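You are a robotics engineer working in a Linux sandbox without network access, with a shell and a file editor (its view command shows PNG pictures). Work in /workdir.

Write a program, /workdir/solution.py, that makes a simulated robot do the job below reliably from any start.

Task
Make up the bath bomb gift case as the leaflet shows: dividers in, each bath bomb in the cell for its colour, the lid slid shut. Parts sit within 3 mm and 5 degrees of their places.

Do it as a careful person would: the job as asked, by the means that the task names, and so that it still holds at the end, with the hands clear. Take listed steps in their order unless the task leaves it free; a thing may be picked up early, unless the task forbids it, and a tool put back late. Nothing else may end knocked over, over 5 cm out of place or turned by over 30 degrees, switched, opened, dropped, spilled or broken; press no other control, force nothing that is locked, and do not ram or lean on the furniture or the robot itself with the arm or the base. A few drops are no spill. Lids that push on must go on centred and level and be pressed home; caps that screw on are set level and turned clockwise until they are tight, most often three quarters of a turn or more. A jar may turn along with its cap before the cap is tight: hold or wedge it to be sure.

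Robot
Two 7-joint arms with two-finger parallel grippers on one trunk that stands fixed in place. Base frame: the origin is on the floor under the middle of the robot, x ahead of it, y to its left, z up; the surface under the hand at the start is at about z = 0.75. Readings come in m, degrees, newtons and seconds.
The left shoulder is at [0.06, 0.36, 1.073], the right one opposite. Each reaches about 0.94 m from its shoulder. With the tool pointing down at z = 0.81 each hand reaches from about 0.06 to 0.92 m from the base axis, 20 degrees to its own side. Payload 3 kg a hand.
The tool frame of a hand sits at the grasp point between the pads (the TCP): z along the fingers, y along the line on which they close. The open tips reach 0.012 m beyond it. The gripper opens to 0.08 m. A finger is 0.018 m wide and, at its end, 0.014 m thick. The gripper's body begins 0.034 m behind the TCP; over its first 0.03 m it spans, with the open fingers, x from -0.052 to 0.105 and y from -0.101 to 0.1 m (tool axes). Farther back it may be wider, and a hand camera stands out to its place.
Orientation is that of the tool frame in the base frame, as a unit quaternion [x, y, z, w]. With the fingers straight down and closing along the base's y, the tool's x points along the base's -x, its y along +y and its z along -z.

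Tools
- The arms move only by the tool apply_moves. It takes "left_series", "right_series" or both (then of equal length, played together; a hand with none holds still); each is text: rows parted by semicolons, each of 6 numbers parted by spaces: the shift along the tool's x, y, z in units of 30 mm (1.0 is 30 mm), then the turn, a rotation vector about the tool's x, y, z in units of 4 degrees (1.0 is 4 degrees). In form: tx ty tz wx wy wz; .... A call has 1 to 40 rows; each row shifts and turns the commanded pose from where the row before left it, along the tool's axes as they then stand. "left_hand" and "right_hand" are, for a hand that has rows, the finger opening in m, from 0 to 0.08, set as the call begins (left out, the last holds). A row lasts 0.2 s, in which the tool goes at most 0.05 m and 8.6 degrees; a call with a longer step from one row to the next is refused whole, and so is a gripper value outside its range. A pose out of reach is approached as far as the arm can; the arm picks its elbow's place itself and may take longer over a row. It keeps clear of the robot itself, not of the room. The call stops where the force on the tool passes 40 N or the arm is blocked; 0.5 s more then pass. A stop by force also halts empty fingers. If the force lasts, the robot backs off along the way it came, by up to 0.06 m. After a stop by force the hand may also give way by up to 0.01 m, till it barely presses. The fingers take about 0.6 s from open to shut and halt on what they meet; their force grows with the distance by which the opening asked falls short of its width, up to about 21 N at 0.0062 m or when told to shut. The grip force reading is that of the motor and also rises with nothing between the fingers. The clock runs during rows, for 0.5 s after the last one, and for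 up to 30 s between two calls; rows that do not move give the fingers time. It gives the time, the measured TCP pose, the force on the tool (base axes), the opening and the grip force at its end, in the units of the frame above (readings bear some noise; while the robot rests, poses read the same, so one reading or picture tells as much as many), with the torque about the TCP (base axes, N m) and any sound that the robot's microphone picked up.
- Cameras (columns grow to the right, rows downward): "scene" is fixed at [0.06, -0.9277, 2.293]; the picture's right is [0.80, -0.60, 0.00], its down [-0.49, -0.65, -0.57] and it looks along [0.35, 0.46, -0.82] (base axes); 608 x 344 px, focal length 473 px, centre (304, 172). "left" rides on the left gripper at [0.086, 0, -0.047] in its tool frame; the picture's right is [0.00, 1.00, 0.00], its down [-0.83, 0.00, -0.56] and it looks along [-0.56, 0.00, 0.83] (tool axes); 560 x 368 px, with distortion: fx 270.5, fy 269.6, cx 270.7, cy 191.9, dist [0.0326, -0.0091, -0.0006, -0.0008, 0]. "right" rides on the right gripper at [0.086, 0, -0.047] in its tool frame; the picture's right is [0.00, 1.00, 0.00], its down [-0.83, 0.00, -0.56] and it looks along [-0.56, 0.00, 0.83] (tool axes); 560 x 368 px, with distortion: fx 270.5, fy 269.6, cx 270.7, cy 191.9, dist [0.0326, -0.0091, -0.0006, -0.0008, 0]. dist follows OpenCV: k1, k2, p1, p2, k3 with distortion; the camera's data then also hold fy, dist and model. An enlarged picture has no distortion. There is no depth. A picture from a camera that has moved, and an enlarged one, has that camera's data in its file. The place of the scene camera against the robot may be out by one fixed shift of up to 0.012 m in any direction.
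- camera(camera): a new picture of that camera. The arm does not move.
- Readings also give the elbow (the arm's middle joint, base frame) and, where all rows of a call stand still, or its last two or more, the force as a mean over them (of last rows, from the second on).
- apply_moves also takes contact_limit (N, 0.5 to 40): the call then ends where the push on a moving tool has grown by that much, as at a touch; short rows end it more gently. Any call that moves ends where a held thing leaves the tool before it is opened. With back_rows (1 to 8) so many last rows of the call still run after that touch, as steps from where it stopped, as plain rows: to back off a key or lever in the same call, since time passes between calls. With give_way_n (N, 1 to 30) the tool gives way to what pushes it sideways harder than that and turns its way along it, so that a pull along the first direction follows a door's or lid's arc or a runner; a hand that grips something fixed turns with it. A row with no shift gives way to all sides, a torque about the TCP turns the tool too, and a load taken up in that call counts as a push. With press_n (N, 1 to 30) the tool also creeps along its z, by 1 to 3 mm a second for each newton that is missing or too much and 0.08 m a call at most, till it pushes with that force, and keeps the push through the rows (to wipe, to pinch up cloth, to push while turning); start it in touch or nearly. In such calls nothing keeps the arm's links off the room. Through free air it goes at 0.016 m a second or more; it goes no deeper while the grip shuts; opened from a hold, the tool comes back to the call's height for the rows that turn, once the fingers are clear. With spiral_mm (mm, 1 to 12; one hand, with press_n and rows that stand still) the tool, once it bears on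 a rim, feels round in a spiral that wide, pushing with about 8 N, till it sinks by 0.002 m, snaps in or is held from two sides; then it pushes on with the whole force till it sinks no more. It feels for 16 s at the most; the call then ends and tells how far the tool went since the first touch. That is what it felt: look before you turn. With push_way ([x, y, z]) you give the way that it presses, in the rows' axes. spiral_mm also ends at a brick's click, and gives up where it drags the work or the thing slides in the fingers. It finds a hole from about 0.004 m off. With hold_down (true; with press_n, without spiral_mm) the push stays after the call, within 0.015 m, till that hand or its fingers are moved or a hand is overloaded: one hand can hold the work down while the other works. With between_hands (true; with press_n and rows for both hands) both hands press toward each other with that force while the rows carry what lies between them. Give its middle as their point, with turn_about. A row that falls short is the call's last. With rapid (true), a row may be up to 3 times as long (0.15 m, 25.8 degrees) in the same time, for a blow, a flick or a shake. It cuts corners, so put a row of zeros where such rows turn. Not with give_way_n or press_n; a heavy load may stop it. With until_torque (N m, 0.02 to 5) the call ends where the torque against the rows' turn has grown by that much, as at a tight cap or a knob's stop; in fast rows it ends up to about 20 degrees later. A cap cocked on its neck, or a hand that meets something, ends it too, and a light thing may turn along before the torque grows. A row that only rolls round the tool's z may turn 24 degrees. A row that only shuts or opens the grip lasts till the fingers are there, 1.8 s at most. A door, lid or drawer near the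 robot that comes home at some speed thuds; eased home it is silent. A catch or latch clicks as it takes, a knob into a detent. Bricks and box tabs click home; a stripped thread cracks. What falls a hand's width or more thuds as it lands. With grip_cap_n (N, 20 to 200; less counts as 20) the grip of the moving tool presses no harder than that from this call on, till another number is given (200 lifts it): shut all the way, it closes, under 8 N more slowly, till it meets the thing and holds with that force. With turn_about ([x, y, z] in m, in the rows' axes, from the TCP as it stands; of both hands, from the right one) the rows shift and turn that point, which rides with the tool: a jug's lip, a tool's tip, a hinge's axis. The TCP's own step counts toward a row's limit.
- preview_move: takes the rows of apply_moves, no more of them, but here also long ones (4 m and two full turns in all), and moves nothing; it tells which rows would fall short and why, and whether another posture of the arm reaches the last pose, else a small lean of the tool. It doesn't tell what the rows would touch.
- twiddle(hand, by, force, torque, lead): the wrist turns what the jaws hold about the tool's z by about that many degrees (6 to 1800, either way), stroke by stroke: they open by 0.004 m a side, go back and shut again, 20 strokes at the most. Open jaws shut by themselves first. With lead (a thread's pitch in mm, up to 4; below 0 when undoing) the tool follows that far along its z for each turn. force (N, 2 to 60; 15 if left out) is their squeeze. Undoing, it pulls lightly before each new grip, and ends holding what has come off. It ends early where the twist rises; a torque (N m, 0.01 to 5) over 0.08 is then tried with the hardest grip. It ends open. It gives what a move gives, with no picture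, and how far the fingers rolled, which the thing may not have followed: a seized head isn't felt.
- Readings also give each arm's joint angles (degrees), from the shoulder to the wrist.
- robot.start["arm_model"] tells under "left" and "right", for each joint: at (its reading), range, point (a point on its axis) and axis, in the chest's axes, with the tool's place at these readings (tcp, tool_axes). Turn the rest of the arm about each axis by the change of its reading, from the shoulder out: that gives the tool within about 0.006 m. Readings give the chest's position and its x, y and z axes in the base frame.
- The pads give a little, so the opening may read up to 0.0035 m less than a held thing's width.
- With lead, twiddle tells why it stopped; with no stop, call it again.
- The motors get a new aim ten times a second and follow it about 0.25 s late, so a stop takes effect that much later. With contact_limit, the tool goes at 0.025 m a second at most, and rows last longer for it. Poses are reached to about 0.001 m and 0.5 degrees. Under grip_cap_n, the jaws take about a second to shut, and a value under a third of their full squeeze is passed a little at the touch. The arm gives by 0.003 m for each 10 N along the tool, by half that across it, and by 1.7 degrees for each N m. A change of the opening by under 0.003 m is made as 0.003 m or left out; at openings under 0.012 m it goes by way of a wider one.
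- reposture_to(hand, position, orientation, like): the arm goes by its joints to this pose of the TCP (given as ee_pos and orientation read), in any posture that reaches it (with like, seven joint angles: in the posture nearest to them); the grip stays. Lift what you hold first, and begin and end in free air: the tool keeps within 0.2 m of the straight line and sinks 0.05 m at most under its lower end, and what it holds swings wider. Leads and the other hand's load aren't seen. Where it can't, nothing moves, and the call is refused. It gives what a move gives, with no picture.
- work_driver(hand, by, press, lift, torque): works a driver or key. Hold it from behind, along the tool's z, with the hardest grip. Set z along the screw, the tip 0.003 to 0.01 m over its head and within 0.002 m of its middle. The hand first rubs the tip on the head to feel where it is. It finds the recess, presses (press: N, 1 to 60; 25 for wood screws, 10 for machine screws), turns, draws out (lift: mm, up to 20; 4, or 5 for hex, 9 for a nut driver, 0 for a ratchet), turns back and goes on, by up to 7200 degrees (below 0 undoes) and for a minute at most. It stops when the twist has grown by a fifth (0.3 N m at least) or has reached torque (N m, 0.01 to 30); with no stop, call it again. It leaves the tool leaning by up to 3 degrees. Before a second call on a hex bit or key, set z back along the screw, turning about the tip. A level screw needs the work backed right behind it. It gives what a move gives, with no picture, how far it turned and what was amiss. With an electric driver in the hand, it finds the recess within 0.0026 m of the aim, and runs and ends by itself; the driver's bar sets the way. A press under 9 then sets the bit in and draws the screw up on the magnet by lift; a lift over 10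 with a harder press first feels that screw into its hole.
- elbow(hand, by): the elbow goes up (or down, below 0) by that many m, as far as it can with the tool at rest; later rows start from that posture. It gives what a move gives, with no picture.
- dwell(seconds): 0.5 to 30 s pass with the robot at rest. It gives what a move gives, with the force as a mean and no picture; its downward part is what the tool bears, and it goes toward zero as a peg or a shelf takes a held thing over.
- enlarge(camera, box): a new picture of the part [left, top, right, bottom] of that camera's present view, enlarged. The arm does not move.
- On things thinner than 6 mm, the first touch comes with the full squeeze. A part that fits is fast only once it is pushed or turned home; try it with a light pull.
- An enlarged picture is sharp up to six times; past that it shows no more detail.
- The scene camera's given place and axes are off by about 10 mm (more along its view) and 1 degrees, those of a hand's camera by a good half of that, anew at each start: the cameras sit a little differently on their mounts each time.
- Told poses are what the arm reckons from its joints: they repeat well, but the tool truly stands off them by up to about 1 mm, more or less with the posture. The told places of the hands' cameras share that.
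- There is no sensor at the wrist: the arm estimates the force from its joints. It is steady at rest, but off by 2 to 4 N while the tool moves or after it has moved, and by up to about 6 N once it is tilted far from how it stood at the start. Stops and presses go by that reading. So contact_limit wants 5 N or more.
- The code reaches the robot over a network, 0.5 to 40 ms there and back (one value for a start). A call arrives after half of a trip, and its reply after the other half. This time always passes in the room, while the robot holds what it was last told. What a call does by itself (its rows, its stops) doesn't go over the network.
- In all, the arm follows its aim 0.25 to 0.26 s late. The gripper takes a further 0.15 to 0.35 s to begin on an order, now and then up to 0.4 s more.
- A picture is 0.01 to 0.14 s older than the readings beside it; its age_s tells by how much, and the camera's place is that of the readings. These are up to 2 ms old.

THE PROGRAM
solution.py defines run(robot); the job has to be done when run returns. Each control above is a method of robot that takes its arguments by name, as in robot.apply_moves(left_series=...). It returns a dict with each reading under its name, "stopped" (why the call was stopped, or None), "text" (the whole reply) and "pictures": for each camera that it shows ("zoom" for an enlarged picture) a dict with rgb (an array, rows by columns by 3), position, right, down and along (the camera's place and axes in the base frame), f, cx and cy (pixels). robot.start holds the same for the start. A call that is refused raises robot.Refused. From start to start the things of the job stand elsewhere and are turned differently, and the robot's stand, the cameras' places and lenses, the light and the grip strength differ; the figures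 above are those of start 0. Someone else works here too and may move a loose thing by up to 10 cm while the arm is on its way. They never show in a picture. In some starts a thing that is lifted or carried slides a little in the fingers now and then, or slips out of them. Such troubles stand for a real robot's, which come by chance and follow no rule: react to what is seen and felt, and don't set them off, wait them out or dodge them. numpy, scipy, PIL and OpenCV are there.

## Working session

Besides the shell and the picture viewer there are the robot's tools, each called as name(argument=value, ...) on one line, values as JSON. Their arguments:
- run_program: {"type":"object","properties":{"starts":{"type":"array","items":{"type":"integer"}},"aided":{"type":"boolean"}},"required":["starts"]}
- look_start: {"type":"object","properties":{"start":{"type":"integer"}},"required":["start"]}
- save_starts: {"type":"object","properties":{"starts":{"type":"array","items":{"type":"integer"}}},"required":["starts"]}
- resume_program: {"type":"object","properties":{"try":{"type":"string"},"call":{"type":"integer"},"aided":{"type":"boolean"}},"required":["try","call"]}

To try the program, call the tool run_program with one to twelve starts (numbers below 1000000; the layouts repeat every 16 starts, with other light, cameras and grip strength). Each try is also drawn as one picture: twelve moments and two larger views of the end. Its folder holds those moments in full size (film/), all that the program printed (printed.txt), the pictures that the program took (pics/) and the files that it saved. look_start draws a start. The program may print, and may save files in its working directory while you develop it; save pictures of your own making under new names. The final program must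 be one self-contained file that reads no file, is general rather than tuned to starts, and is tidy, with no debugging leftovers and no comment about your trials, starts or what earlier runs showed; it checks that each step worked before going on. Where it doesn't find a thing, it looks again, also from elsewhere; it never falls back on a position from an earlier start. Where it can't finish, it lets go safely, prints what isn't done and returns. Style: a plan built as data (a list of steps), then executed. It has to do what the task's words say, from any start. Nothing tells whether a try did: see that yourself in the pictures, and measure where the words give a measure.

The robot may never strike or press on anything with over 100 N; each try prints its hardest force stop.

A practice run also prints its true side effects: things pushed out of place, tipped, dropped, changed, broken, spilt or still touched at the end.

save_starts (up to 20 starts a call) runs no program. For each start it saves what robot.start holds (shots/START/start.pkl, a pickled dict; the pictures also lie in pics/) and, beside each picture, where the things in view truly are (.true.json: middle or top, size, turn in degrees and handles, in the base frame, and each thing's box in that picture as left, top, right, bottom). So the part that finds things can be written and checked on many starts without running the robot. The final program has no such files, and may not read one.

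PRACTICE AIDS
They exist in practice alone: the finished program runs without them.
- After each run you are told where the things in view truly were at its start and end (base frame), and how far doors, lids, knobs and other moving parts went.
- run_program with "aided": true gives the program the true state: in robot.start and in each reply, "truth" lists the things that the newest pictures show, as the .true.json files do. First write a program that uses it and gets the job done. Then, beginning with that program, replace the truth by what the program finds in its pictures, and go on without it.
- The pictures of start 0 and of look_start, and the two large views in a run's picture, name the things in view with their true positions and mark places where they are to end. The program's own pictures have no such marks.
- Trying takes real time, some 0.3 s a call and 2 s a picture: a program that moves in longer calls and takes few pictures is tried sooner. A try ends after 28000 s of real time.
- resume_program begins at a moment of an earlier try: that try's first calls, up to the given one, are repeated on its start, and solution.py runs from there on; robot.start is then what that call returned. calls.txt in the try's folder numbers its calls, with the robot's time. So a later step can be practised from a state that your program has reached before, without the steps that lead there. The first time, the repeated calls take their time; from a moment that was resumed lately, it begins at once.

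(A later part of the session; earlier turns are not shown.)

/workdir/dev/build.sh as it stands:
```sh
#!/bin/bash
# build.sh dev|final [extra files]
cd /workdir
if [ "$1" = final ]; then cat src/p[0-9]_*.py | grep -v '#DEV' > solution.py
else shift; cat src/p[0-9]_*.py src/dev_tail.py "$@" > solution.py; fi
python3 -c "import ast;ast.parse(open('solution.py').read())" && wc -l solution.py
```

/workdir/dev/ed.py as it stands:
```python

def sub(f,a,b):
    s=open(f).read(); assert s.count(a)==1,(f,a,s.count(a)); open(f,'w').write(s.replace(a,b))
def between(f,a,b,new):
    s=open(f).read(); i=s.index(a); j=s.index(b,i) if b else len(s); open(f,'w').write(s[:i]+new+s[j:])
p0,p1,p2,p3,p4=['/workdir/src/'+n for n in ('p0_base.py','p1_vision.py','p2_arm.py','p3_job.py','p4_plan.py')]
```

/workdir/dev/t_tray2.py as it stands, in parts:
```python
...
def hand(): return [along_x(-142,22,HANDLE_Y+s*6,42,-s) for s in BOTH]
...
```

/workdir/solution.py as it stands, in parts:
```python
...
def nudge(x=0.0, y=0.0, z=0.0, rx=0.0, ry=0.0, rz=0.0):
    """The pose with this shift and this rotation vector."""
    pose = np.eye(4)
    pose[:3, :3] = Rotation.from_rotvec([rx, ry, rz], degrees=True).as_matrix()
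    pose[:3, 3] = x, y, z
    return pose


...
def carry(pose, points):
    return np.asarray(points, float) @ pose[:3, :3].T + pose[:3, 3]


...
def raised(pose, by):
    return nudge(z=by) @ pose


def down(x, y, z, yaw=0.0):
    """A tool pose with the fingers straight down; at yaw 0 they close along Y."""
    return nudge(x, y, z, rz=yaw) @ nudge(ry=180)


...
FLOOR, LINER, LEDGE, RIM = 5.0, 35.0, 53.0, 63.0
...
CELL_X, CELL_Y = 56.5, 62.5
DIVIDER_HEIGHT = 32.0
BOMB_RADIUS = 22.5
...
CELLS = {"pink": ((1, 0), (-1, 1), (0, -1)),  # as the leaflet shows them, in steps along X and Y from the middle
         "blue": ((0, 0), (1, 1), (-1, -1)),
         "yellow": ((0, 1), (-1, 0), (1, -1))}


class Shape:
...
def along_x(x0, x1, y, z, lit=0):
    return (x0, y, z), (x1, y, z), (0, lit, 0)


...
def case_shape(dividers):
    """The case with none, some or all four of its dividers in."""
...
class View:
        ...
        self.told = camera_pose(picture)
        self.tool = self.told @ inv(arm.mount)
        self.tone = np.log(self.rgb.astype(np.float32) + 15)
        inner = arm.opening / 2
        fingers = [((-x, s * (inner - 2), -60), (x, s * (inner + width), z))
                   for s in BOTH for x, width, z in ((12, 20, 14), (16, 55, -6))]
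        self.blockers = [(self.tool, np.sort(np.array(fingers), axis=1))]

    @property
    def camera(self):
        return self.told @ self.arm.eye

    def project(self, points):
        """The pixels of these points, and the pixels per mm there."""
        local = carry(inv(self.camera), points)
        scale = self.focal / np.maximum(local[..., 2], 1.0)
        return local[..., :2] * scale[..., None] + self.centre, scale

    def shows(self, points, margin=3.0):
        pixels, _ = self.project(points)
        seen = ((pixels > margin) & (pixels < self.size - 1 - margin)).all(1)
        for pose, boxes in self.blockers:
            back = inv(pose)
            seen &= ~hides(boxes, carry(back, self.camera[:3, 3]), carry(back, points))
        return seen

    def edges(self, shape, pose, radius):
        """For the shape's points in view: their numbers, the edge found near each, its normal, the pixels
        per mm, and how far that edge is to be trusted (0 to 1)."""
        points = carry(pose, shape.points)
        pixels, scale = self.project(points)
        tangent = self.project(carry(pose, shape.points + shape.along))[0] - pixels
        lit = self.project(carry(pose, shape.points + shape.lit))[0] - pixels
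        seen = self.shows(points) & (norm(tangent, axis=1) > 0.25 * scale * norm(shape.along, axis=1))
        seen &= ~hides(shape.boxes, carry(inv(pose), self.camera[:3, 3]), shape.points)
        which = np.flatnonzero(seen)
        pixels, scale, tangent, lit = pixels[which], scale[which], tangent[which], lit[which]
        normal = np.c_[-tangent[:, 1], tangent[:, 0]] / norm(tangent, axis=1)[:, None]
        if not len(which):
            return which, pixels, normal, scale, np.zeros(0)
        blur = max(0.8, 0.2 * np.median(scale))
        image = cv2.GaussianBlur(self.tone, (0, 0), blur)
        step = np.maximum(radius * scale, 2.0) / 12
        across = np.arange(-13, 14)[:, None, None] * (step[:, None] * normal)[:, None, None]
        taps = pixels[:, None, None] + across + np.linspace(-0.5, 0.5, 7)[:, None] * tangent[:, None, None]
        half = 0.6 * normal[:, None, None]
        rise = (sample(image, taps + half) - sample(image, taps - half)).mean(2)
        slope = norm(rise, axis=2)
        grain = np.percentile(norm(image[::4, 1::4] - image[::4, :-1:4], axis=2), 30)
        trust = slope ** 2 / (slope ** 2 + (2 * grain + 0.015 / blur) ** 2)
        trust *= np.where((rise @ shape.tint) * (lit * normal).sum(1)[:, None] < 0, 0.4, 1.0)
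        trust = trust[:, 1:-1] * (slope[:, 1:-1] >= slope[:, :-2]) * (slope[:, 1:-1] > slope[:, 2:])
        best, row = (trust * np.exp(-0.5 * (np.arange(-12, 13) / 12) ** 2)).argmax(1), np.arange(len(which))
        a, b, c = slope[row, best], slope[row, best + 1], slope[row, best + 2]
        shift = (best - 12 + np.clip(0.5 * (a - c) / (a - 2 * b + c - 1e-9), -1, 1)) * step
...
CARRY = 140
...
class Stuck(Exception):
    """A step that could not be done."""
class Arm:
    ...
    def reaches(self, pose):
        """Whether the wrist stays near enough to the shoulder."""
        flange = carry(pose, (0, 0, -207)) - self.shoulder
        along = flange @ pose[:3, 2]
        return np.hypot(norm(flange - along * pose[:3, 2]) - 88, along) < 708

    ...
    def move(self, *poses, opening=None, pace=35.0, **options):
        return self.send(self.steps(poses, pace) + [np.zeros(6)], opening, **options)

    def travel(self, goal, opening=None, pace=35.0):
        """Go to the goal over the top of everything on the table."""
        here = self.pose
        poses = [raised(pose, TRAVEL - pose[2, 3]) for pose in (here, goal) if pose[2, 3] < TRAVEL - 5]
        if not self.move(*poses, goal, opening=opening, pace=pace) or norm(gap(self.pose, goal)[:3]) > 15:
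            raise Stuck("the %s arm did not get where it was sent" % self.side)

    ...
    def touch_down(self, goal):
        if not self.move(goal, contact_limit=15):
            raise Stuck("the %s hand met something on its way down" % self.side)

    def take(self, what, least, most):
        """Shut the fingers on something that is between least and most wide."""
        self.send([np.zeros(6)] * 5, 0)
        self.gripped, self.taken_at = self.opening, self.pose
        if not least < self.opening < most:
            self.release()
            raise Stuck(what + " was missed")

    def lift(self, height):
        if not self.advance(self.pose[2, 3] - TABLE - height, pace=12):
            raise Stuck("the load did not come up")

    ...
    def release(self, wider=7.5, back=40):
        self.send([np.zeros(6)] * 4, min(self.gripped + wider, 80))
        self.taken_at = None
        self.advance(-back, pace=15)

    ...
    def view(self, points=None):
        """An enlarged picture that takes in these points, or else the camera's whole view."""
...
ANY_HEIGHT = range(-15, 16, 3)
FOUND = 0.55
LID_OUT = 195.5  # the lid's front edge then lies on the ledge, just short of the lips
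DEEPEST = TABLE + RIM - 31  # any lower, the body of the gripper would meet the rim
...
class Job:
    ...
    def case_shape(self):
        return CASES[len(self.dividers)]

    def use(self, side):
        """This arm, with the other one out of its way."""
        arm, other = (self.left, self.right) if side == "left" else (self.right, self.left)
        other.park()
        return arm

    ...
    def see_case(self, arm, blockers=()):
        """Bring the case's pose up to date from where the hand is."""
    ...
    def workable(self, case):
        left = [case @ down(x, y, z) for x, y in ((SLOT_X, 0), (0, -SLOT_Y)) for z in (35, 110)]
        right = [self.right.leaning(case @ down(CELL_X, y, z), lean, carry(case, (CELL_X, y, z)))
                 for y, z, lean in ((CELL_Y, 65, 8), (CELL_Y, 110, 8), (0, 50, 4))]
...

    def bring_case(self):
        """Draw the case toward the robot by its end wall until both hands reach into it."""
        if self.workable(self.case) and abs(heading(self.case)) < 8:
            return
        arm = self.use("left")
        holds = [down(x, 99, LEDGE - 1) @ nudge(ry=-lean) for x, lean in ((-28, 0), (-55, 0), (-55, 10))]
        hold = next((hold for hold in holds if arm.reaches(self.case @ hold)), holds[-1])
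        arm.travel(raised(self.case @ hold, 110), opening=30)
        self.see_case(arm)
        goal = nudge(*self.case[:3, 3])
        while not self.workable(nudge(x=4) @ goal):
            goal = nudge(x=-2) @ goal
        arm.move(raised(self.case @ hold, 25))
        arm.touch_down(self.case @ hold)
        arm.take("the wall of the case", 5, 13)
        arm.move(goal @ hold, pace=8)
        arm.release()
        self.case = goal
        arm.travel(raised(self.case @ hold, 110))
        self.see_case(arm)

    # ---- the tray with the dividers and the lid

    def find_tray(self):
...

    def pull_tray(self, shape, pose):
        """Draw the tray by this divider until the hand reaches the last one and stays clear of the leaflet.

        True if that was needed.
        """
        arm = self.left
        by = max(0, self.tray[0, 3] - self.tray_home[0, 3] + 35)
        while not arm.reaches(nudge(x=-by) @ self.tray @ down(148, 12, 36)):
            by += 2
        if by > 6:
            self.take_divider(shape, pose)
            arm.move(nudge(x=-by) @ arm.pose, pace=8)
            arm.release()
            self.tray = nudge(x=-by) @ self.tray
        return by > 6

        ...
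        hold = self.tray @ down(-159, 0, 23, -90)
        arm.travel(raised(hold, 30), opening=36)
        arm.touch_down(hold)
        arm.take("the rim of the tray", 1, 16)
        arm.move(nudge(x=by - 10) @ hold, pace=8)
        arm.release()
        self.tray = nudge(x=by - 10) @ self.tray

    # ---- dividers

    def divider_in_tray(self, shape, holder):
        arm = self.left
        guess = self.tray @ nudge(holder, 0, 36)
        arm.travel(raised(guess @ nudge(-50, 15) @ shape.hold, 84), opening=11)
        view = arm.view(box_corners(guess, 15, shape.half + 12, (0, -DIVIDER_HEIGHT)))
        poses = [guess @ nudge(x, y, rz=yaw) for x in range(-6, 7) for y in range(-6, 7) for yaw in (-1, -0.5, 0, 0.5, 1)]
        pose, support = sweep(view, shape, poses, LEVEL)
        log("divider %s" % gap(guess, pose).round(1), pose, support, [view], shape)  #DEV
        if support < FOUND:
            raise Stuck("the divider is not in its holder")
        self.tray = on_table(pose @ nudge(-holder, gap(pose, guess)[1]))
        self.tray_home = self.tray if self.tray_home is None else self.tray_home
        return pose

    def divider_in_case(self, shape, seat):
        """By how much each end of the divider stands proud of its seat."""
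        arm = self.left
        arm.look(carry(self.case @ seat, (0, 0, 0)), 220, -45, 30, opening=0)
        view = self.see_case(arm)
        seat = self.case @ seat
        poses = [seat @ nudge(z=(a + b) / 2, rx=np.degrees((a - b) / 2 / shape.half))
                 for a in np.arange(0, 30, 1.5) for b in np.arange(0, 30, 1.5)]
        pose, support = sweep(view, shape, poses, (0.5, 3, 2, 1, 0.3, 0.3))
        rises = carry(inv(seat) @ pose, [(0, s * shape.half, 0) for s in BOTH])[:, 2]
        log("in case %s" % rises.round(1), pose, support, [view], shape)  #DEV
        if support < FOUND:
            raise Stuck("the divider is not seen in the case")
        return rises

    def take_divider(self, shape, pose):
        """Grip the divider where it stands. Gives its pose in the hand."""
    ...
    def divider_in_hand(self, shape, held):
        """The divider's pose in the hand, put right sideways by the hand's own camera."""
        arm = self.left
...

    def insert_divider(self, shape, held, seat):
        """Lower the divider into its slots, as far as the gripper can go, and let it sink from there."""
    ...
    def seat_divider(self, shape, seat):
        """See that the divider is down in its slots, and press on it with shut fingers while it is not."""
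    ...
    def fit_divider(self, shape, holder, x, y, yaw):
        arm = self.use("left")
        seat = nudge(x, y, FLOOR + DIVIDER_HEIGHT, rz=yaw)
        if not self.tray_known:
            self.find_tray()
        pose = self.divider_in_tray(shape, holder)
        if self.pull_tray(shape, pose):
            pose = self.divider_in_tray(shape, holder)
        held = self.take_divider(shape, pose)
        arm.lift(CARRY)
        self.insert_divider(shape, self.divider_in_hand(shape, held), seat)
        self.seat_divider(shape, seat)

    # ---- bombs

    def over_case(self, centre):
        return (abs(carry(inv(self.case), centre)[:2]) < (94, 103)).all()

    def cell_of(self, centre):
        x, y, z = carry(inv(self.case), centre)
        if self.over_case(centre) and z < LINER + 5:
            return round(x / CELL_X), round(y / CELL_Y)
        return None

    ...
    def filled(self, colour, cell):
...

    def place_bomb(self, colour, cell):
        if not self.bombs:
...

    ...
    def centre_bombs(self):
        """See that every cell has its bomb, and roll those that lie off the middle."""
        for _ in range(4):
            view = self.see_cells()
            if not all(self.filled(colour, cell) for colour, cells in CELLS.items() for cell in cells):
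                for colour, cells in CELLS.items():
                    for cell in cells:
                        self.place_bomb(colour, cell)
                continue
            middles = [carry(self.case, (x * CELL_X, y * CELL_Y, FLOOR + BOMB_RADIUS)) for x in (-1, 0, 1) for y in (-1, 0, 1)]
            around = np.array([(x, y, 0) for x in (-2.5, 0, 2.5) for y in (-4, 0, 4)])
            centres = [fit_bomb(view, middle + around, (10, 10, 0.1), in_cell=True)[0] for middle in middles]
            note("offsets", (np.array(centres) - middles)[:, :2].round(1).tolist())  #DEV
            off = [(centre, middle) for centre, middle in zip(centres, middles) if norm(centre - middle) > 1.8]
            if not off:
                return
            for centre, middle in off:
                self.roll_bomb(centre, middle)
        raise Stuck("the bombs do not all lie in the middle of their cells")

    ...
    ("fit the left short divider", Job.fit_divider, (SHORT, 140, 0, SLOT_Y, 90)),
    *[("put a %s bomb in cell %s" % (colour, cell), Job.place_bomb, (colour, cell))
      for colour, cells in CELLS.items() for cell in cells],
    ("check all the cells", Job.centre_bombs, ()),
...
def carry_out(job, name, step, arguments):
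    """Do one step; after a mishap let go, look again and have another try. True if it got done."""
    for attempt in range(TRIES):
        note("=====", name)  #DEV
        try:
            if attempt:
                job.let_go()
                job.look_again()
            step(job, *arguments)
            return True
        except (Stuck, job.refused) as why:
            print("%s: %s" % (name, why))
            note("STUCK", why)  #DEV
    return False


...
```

View /workdir/v/a.png

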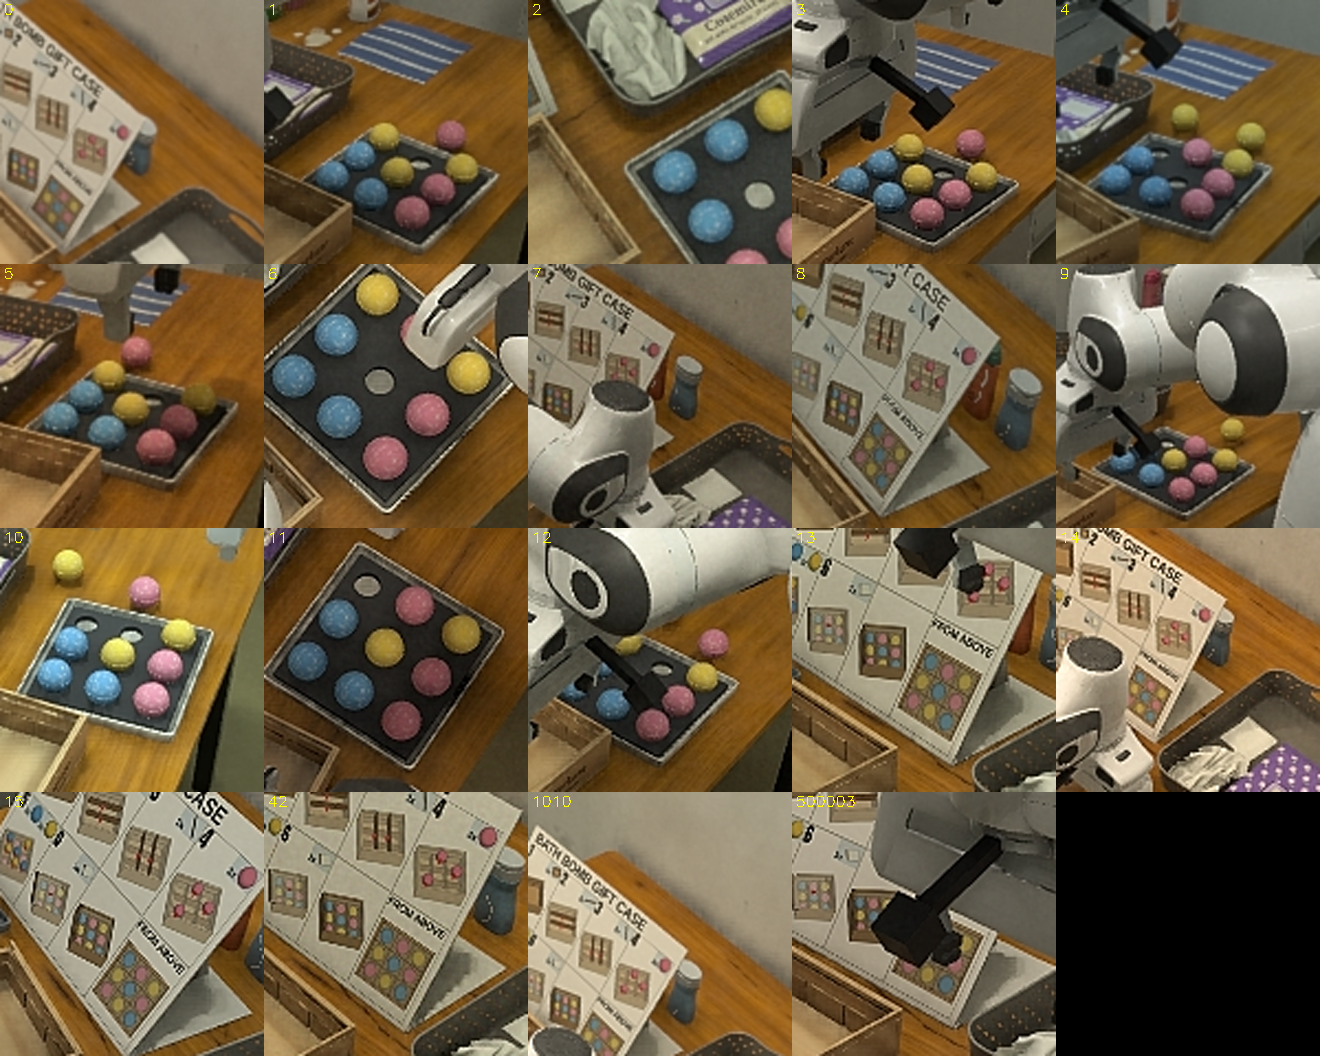

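```bash
cd /workdir; python3 - <<'E'
import cv2,glob,numpy as np
by={}
for r in sorted(glob.glob('runs/02[1246]_*')):
    by[int(r.split('start')[1])%16]=r
ims=[]
for L in range(16):
    im=cv2.imread(by[L]+'/o003.jpg') if False else None
    import re
    log=open(by[L]+'/log.txt').read()
    n=re.findall(r'^cal .*#(\d+)',log,re.M)[-4]
    im=cv2.imread(f'{by[L]}/o001.jpg')
    cr=im[0:170,60:400].copy()
    cv2.putText(cr,by[L].split('start')[1],(3,160),0,0.5,(0,255,255),1); ims.append(cr)
cv2.imwrite('v/a.png',np.vstack([np.hstack(ims[i:i+4]) for i in range(0,16,4)]))
E
```

```text
(no output)
```

View /workdir/v/a.png

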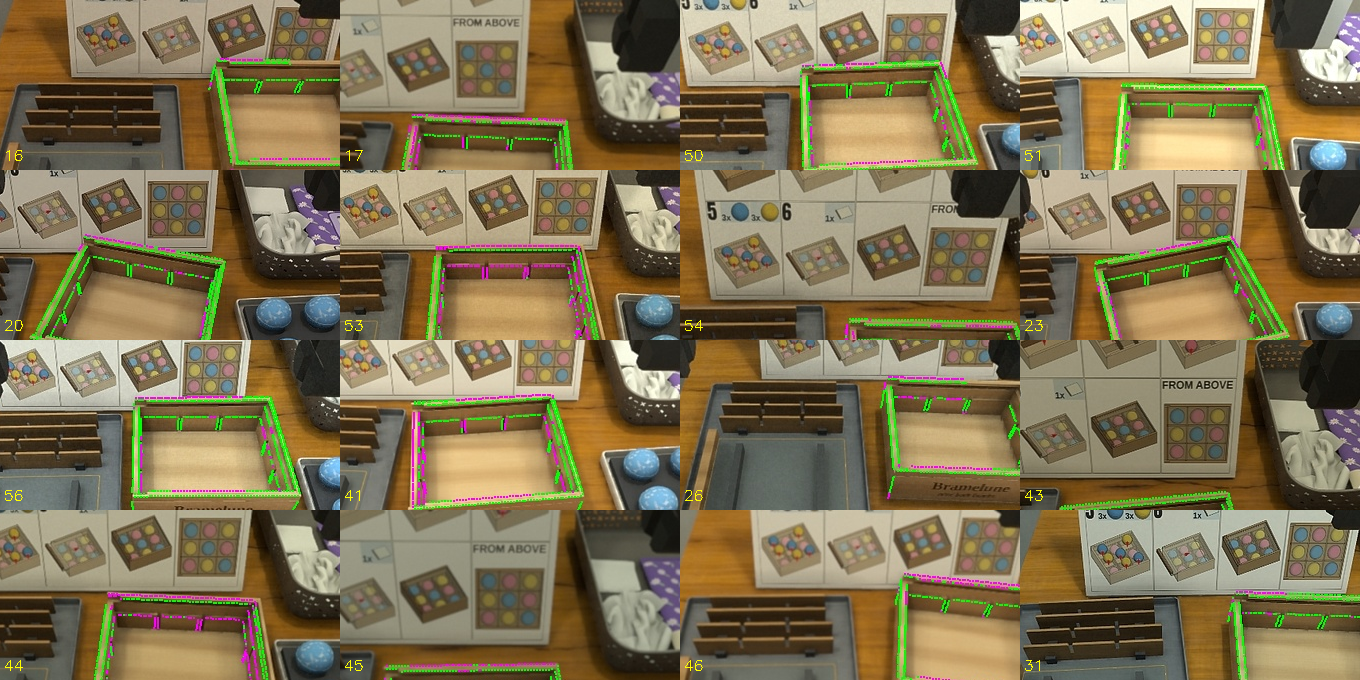

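```bash
cd /workdir; python3 - <<'E'
exec(open('/workdir/dev/ed.py').read())
sub(p3,'''        arm.travel(raised(self.case @ hold, 110))
        self.see_case(arm)
''','''        arm.travel(raised(self.case @ hold, 110))
        self.see_case(arm)
        if not self.workable(self.case):
            raise Stuck("the case is still out of reach")
''')
between(p3,'''    def pull_tray(''','''    # ---- dividers''','''    @property
    def tray_drawn(self):
        """How much nearer to the robot the tray stands than it did at first."""
        return self.tray_home[0, 3] - self.tray[0, 3]

    def pull_tray(self, shape, pose):
        """Draw the tray by this divider until the hand reaches the last one and stays clear of the leaflet.

        True if that was needed.
        """
        arm = self.left
        by = max(0, 35 - self.tray_drawn)
        while not arm.reaches(nudge(x=-by) @ self.tray @ down(148, 12, 36)):
            by += 2
        if by > 6:
            self.take_divider(shape, pose)
            arm.move(nudge(x=-by) @ arm.pose, pace=8)
            arm.release()
            self.tray = nudge(x=-by) @ self.tray
        return by > 6

    def push_tray_back(self):
        arm = self.use("left")
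        if not self.tray_known:
            self.find_tray()
        if self.tray_drawn < TRAY_PLAY:
            return
        hold, push = self.tray @ down(-159, 0, 23, -90), nudge(x=self.tray_drawn - 10)
        arm.travel(raised(hold, 30), opening=36)
        arm.touch_down(hold)
        arm.take("the rim of the tray", 1, 16)
        arm.move(push @ hold, pace=8)
        arm.release()
        self.tray = push @ self.tray
        self.find_tray()
        if self.tray_drawn > TRAY_PLAY:
            raise Stuck("the tray did not go back")

''')
sub(p3,'FOUND = 0.55\n','FOUND = 0.55  # the least share of its edges by which a thing counts as seen\nTRAY_PLAY = 41  # how far from its place the tray may be left\n')
sub(p4,'except (Stuck, job.refused) as why:','except (Stuck, job.refused, ValueError, cv2.error) as why:')
E
dev/build.sh final; awk 'length>120{print FILENAME": "FNR": "length}' solution.py; awk 'length>120' solution.py; dev/build.sh dev
```

```text
1164 solution.py
solution.py: 129: 123
solution.py: 685: 125
solution.py: 778: 122
solution.py: 895: 123
solution.py: 915: 121
solution.py: 995: 127
        details += [along_x(-1.6, 1.6, s * y, z) for y, z in ((half - 1.2, 0), (half, -1.2), (half, 1.2 - DIVIDER_HEIGHT))]
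        view.blockers = own + [(pose, self.case_shape.boxes)] + [(pose @ seat, shape.boxes) for shape, seat in self.dividers]
        poses = [guess @ nudge(x, y, rz=yaw) for x in range(-6, 7) for y in range(-6, 7) for yaw in (-1, -0.5, 0, 0.5, 1)]
            spare = [centre for kind, centre in self.bombs if kind == colour and self.cell_of(centre) not in CELLS[colour]]
        """Grip the first of these bombs that a close look bears out. Gives the arm and the bomb's middle in its hand."""
            middles = [carry(self.case, (x * CELL_X, y * CELL_Y, FLOOR + BOMB_RADIUS)) for x in (-1, 0, 1) for y in (-1, 0, 1)]
1278 solution.py
```

```bash
cd /workdir; python3 - <<'E'
exec(open('/workdir/dev/ed.py').read())
sub(p0,'''        details += [along_x(-1.6, 1.6, s * y, z) for y, z in ((half - 1.2, 0), (half, -1.2), (half, 1.2 - DIVIDER_HEIGHT))]''',
'''        details += [along_x(-1.6, 1.6, s * y, z)
                    for y, z in ((half - 1.2, 0), (half, -1.2), (half, 1.2 - DIVIDER_HEIGHT))]''')
sub(p3,'''        view.blockers = own + [(pose, self.case_shape.boxes)] + [(pose @ seat, shape.boxes) for shape, seat in self.dividers]''',
'''        view.blockers = own + [(pose, self.case_shape.boxes)]
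        view.blockers += [(pose @ seat, shape.boxes) for shape, seat in self.dividers]''')
sub(p3,'''        poses = [guess @ nudge(x, y, rz=yaw) for x in range(-6, 7) for y in range(-6, 7) for yaw in (-1, -0.5, 0, 0.5, 1)]''',
'''        poses = [guess @ nudge(x, y, rz=yaw)
                 for x in range(-6, 7) for y in range(-6, 7) for yaw in (-1, -0.5, 0, 0.5, 1)]''')
sub(p3,'''            spare = [centre for kind, centre in self.bombs if kind == colour and self.cell_of(centre) not in CELLS[colour]]''',
'''            spare = [centre for kind, centre in self.bombs
                     if kind == colour and self.cell_of(centre) not in CELLS[colour]]''')
sub(p3,'''"""Grip the first of these bombs that a close look bears out. Gives the arm and the bomb's middle in its hand."""''',
'''"""Grip the first of these bombs that a close look bears out. Gives the arm and the bomb's middle in hand."""''')
sub(p3,'''            middles = [carry(self.case, (x * CELL_X, y * CELL_Y, FLOOR + BOMB_RADIUS)) for x in (-1, 0, 1) for y in (-1, 0, 1)]''',
'''            middles = [carry(self.case, (x * CELL_X, y * CELL_Y, FLOOR + BOMB_RADIUS)) for _, (x, y) in FILLING]''')
sub(p3,'''            if not all(self.filled(colour, cell) for colour, cells in CELLS.items() for cell in cells):
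                for colour, cells in CELLS.items():
                    for cell in cells:
                        self.place_bomb(colour, cell)
                continue''','''            if not all(self.filled(colour, cell) for colour, cell in FILLING):
                for colour, cell in FILLING:
                    self.place_bomb(colour, cell)
                continue''')
sub(p0,'''         "yellow": ((0, 1), (-1, 0), (1, -1))}
''','''         "yellow": ((0, 1), (-1, 0), (1, -1))}
FILLING = [(colour, cell) for colour, cells in CELLS.items() for cell in cells]
''')
sub(p4,'''    *[("put a %s bomb in cell %s" % (colour, cell), Job.place_bomb, (colour, cell))
      for colour, cells in CELLS.items() for cell in cells],''','''    *[("put a %s bomb in cell %s" % place, Job.place_bomb, place) for place in FILLING],''')
sub(p3,'''    def divider_in_tray(self, shape, holder):
''','''    def divider_in_tray(self, shape, holder):
        """The pose of the divider in this holder, or None if the holder is empty."""
''')
sub(p3,'''            raise Stuck("the divider is not in its holder")''','''            return None''')
sub(p3,'''raise Stuck("the divider is not seen in the case")''','''raise Stuck("the divider is seen neither in its holder nor in its slots")''')
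between(p3,'''        if self.pull_tray(shape, pose):''','''    # ---- bombs''','''        if pose is not None and self.pull_tray(shape, pose):
            pose = self.divider_in_tray(shape, holder)
        if pose is not None:
            held = self.take_divider(shape, pose)
            arm.lift(CARRY)
            self.insert_divider(shape, self.divider_in_hand(shape, held), seat)
        self.seat_divider(shape, seat)

''')
E
dev/build.sh final; awk 'length>120' solution.py; dev/build.sh dev
```

```text
1169 solution.py
1283 solution.py
```

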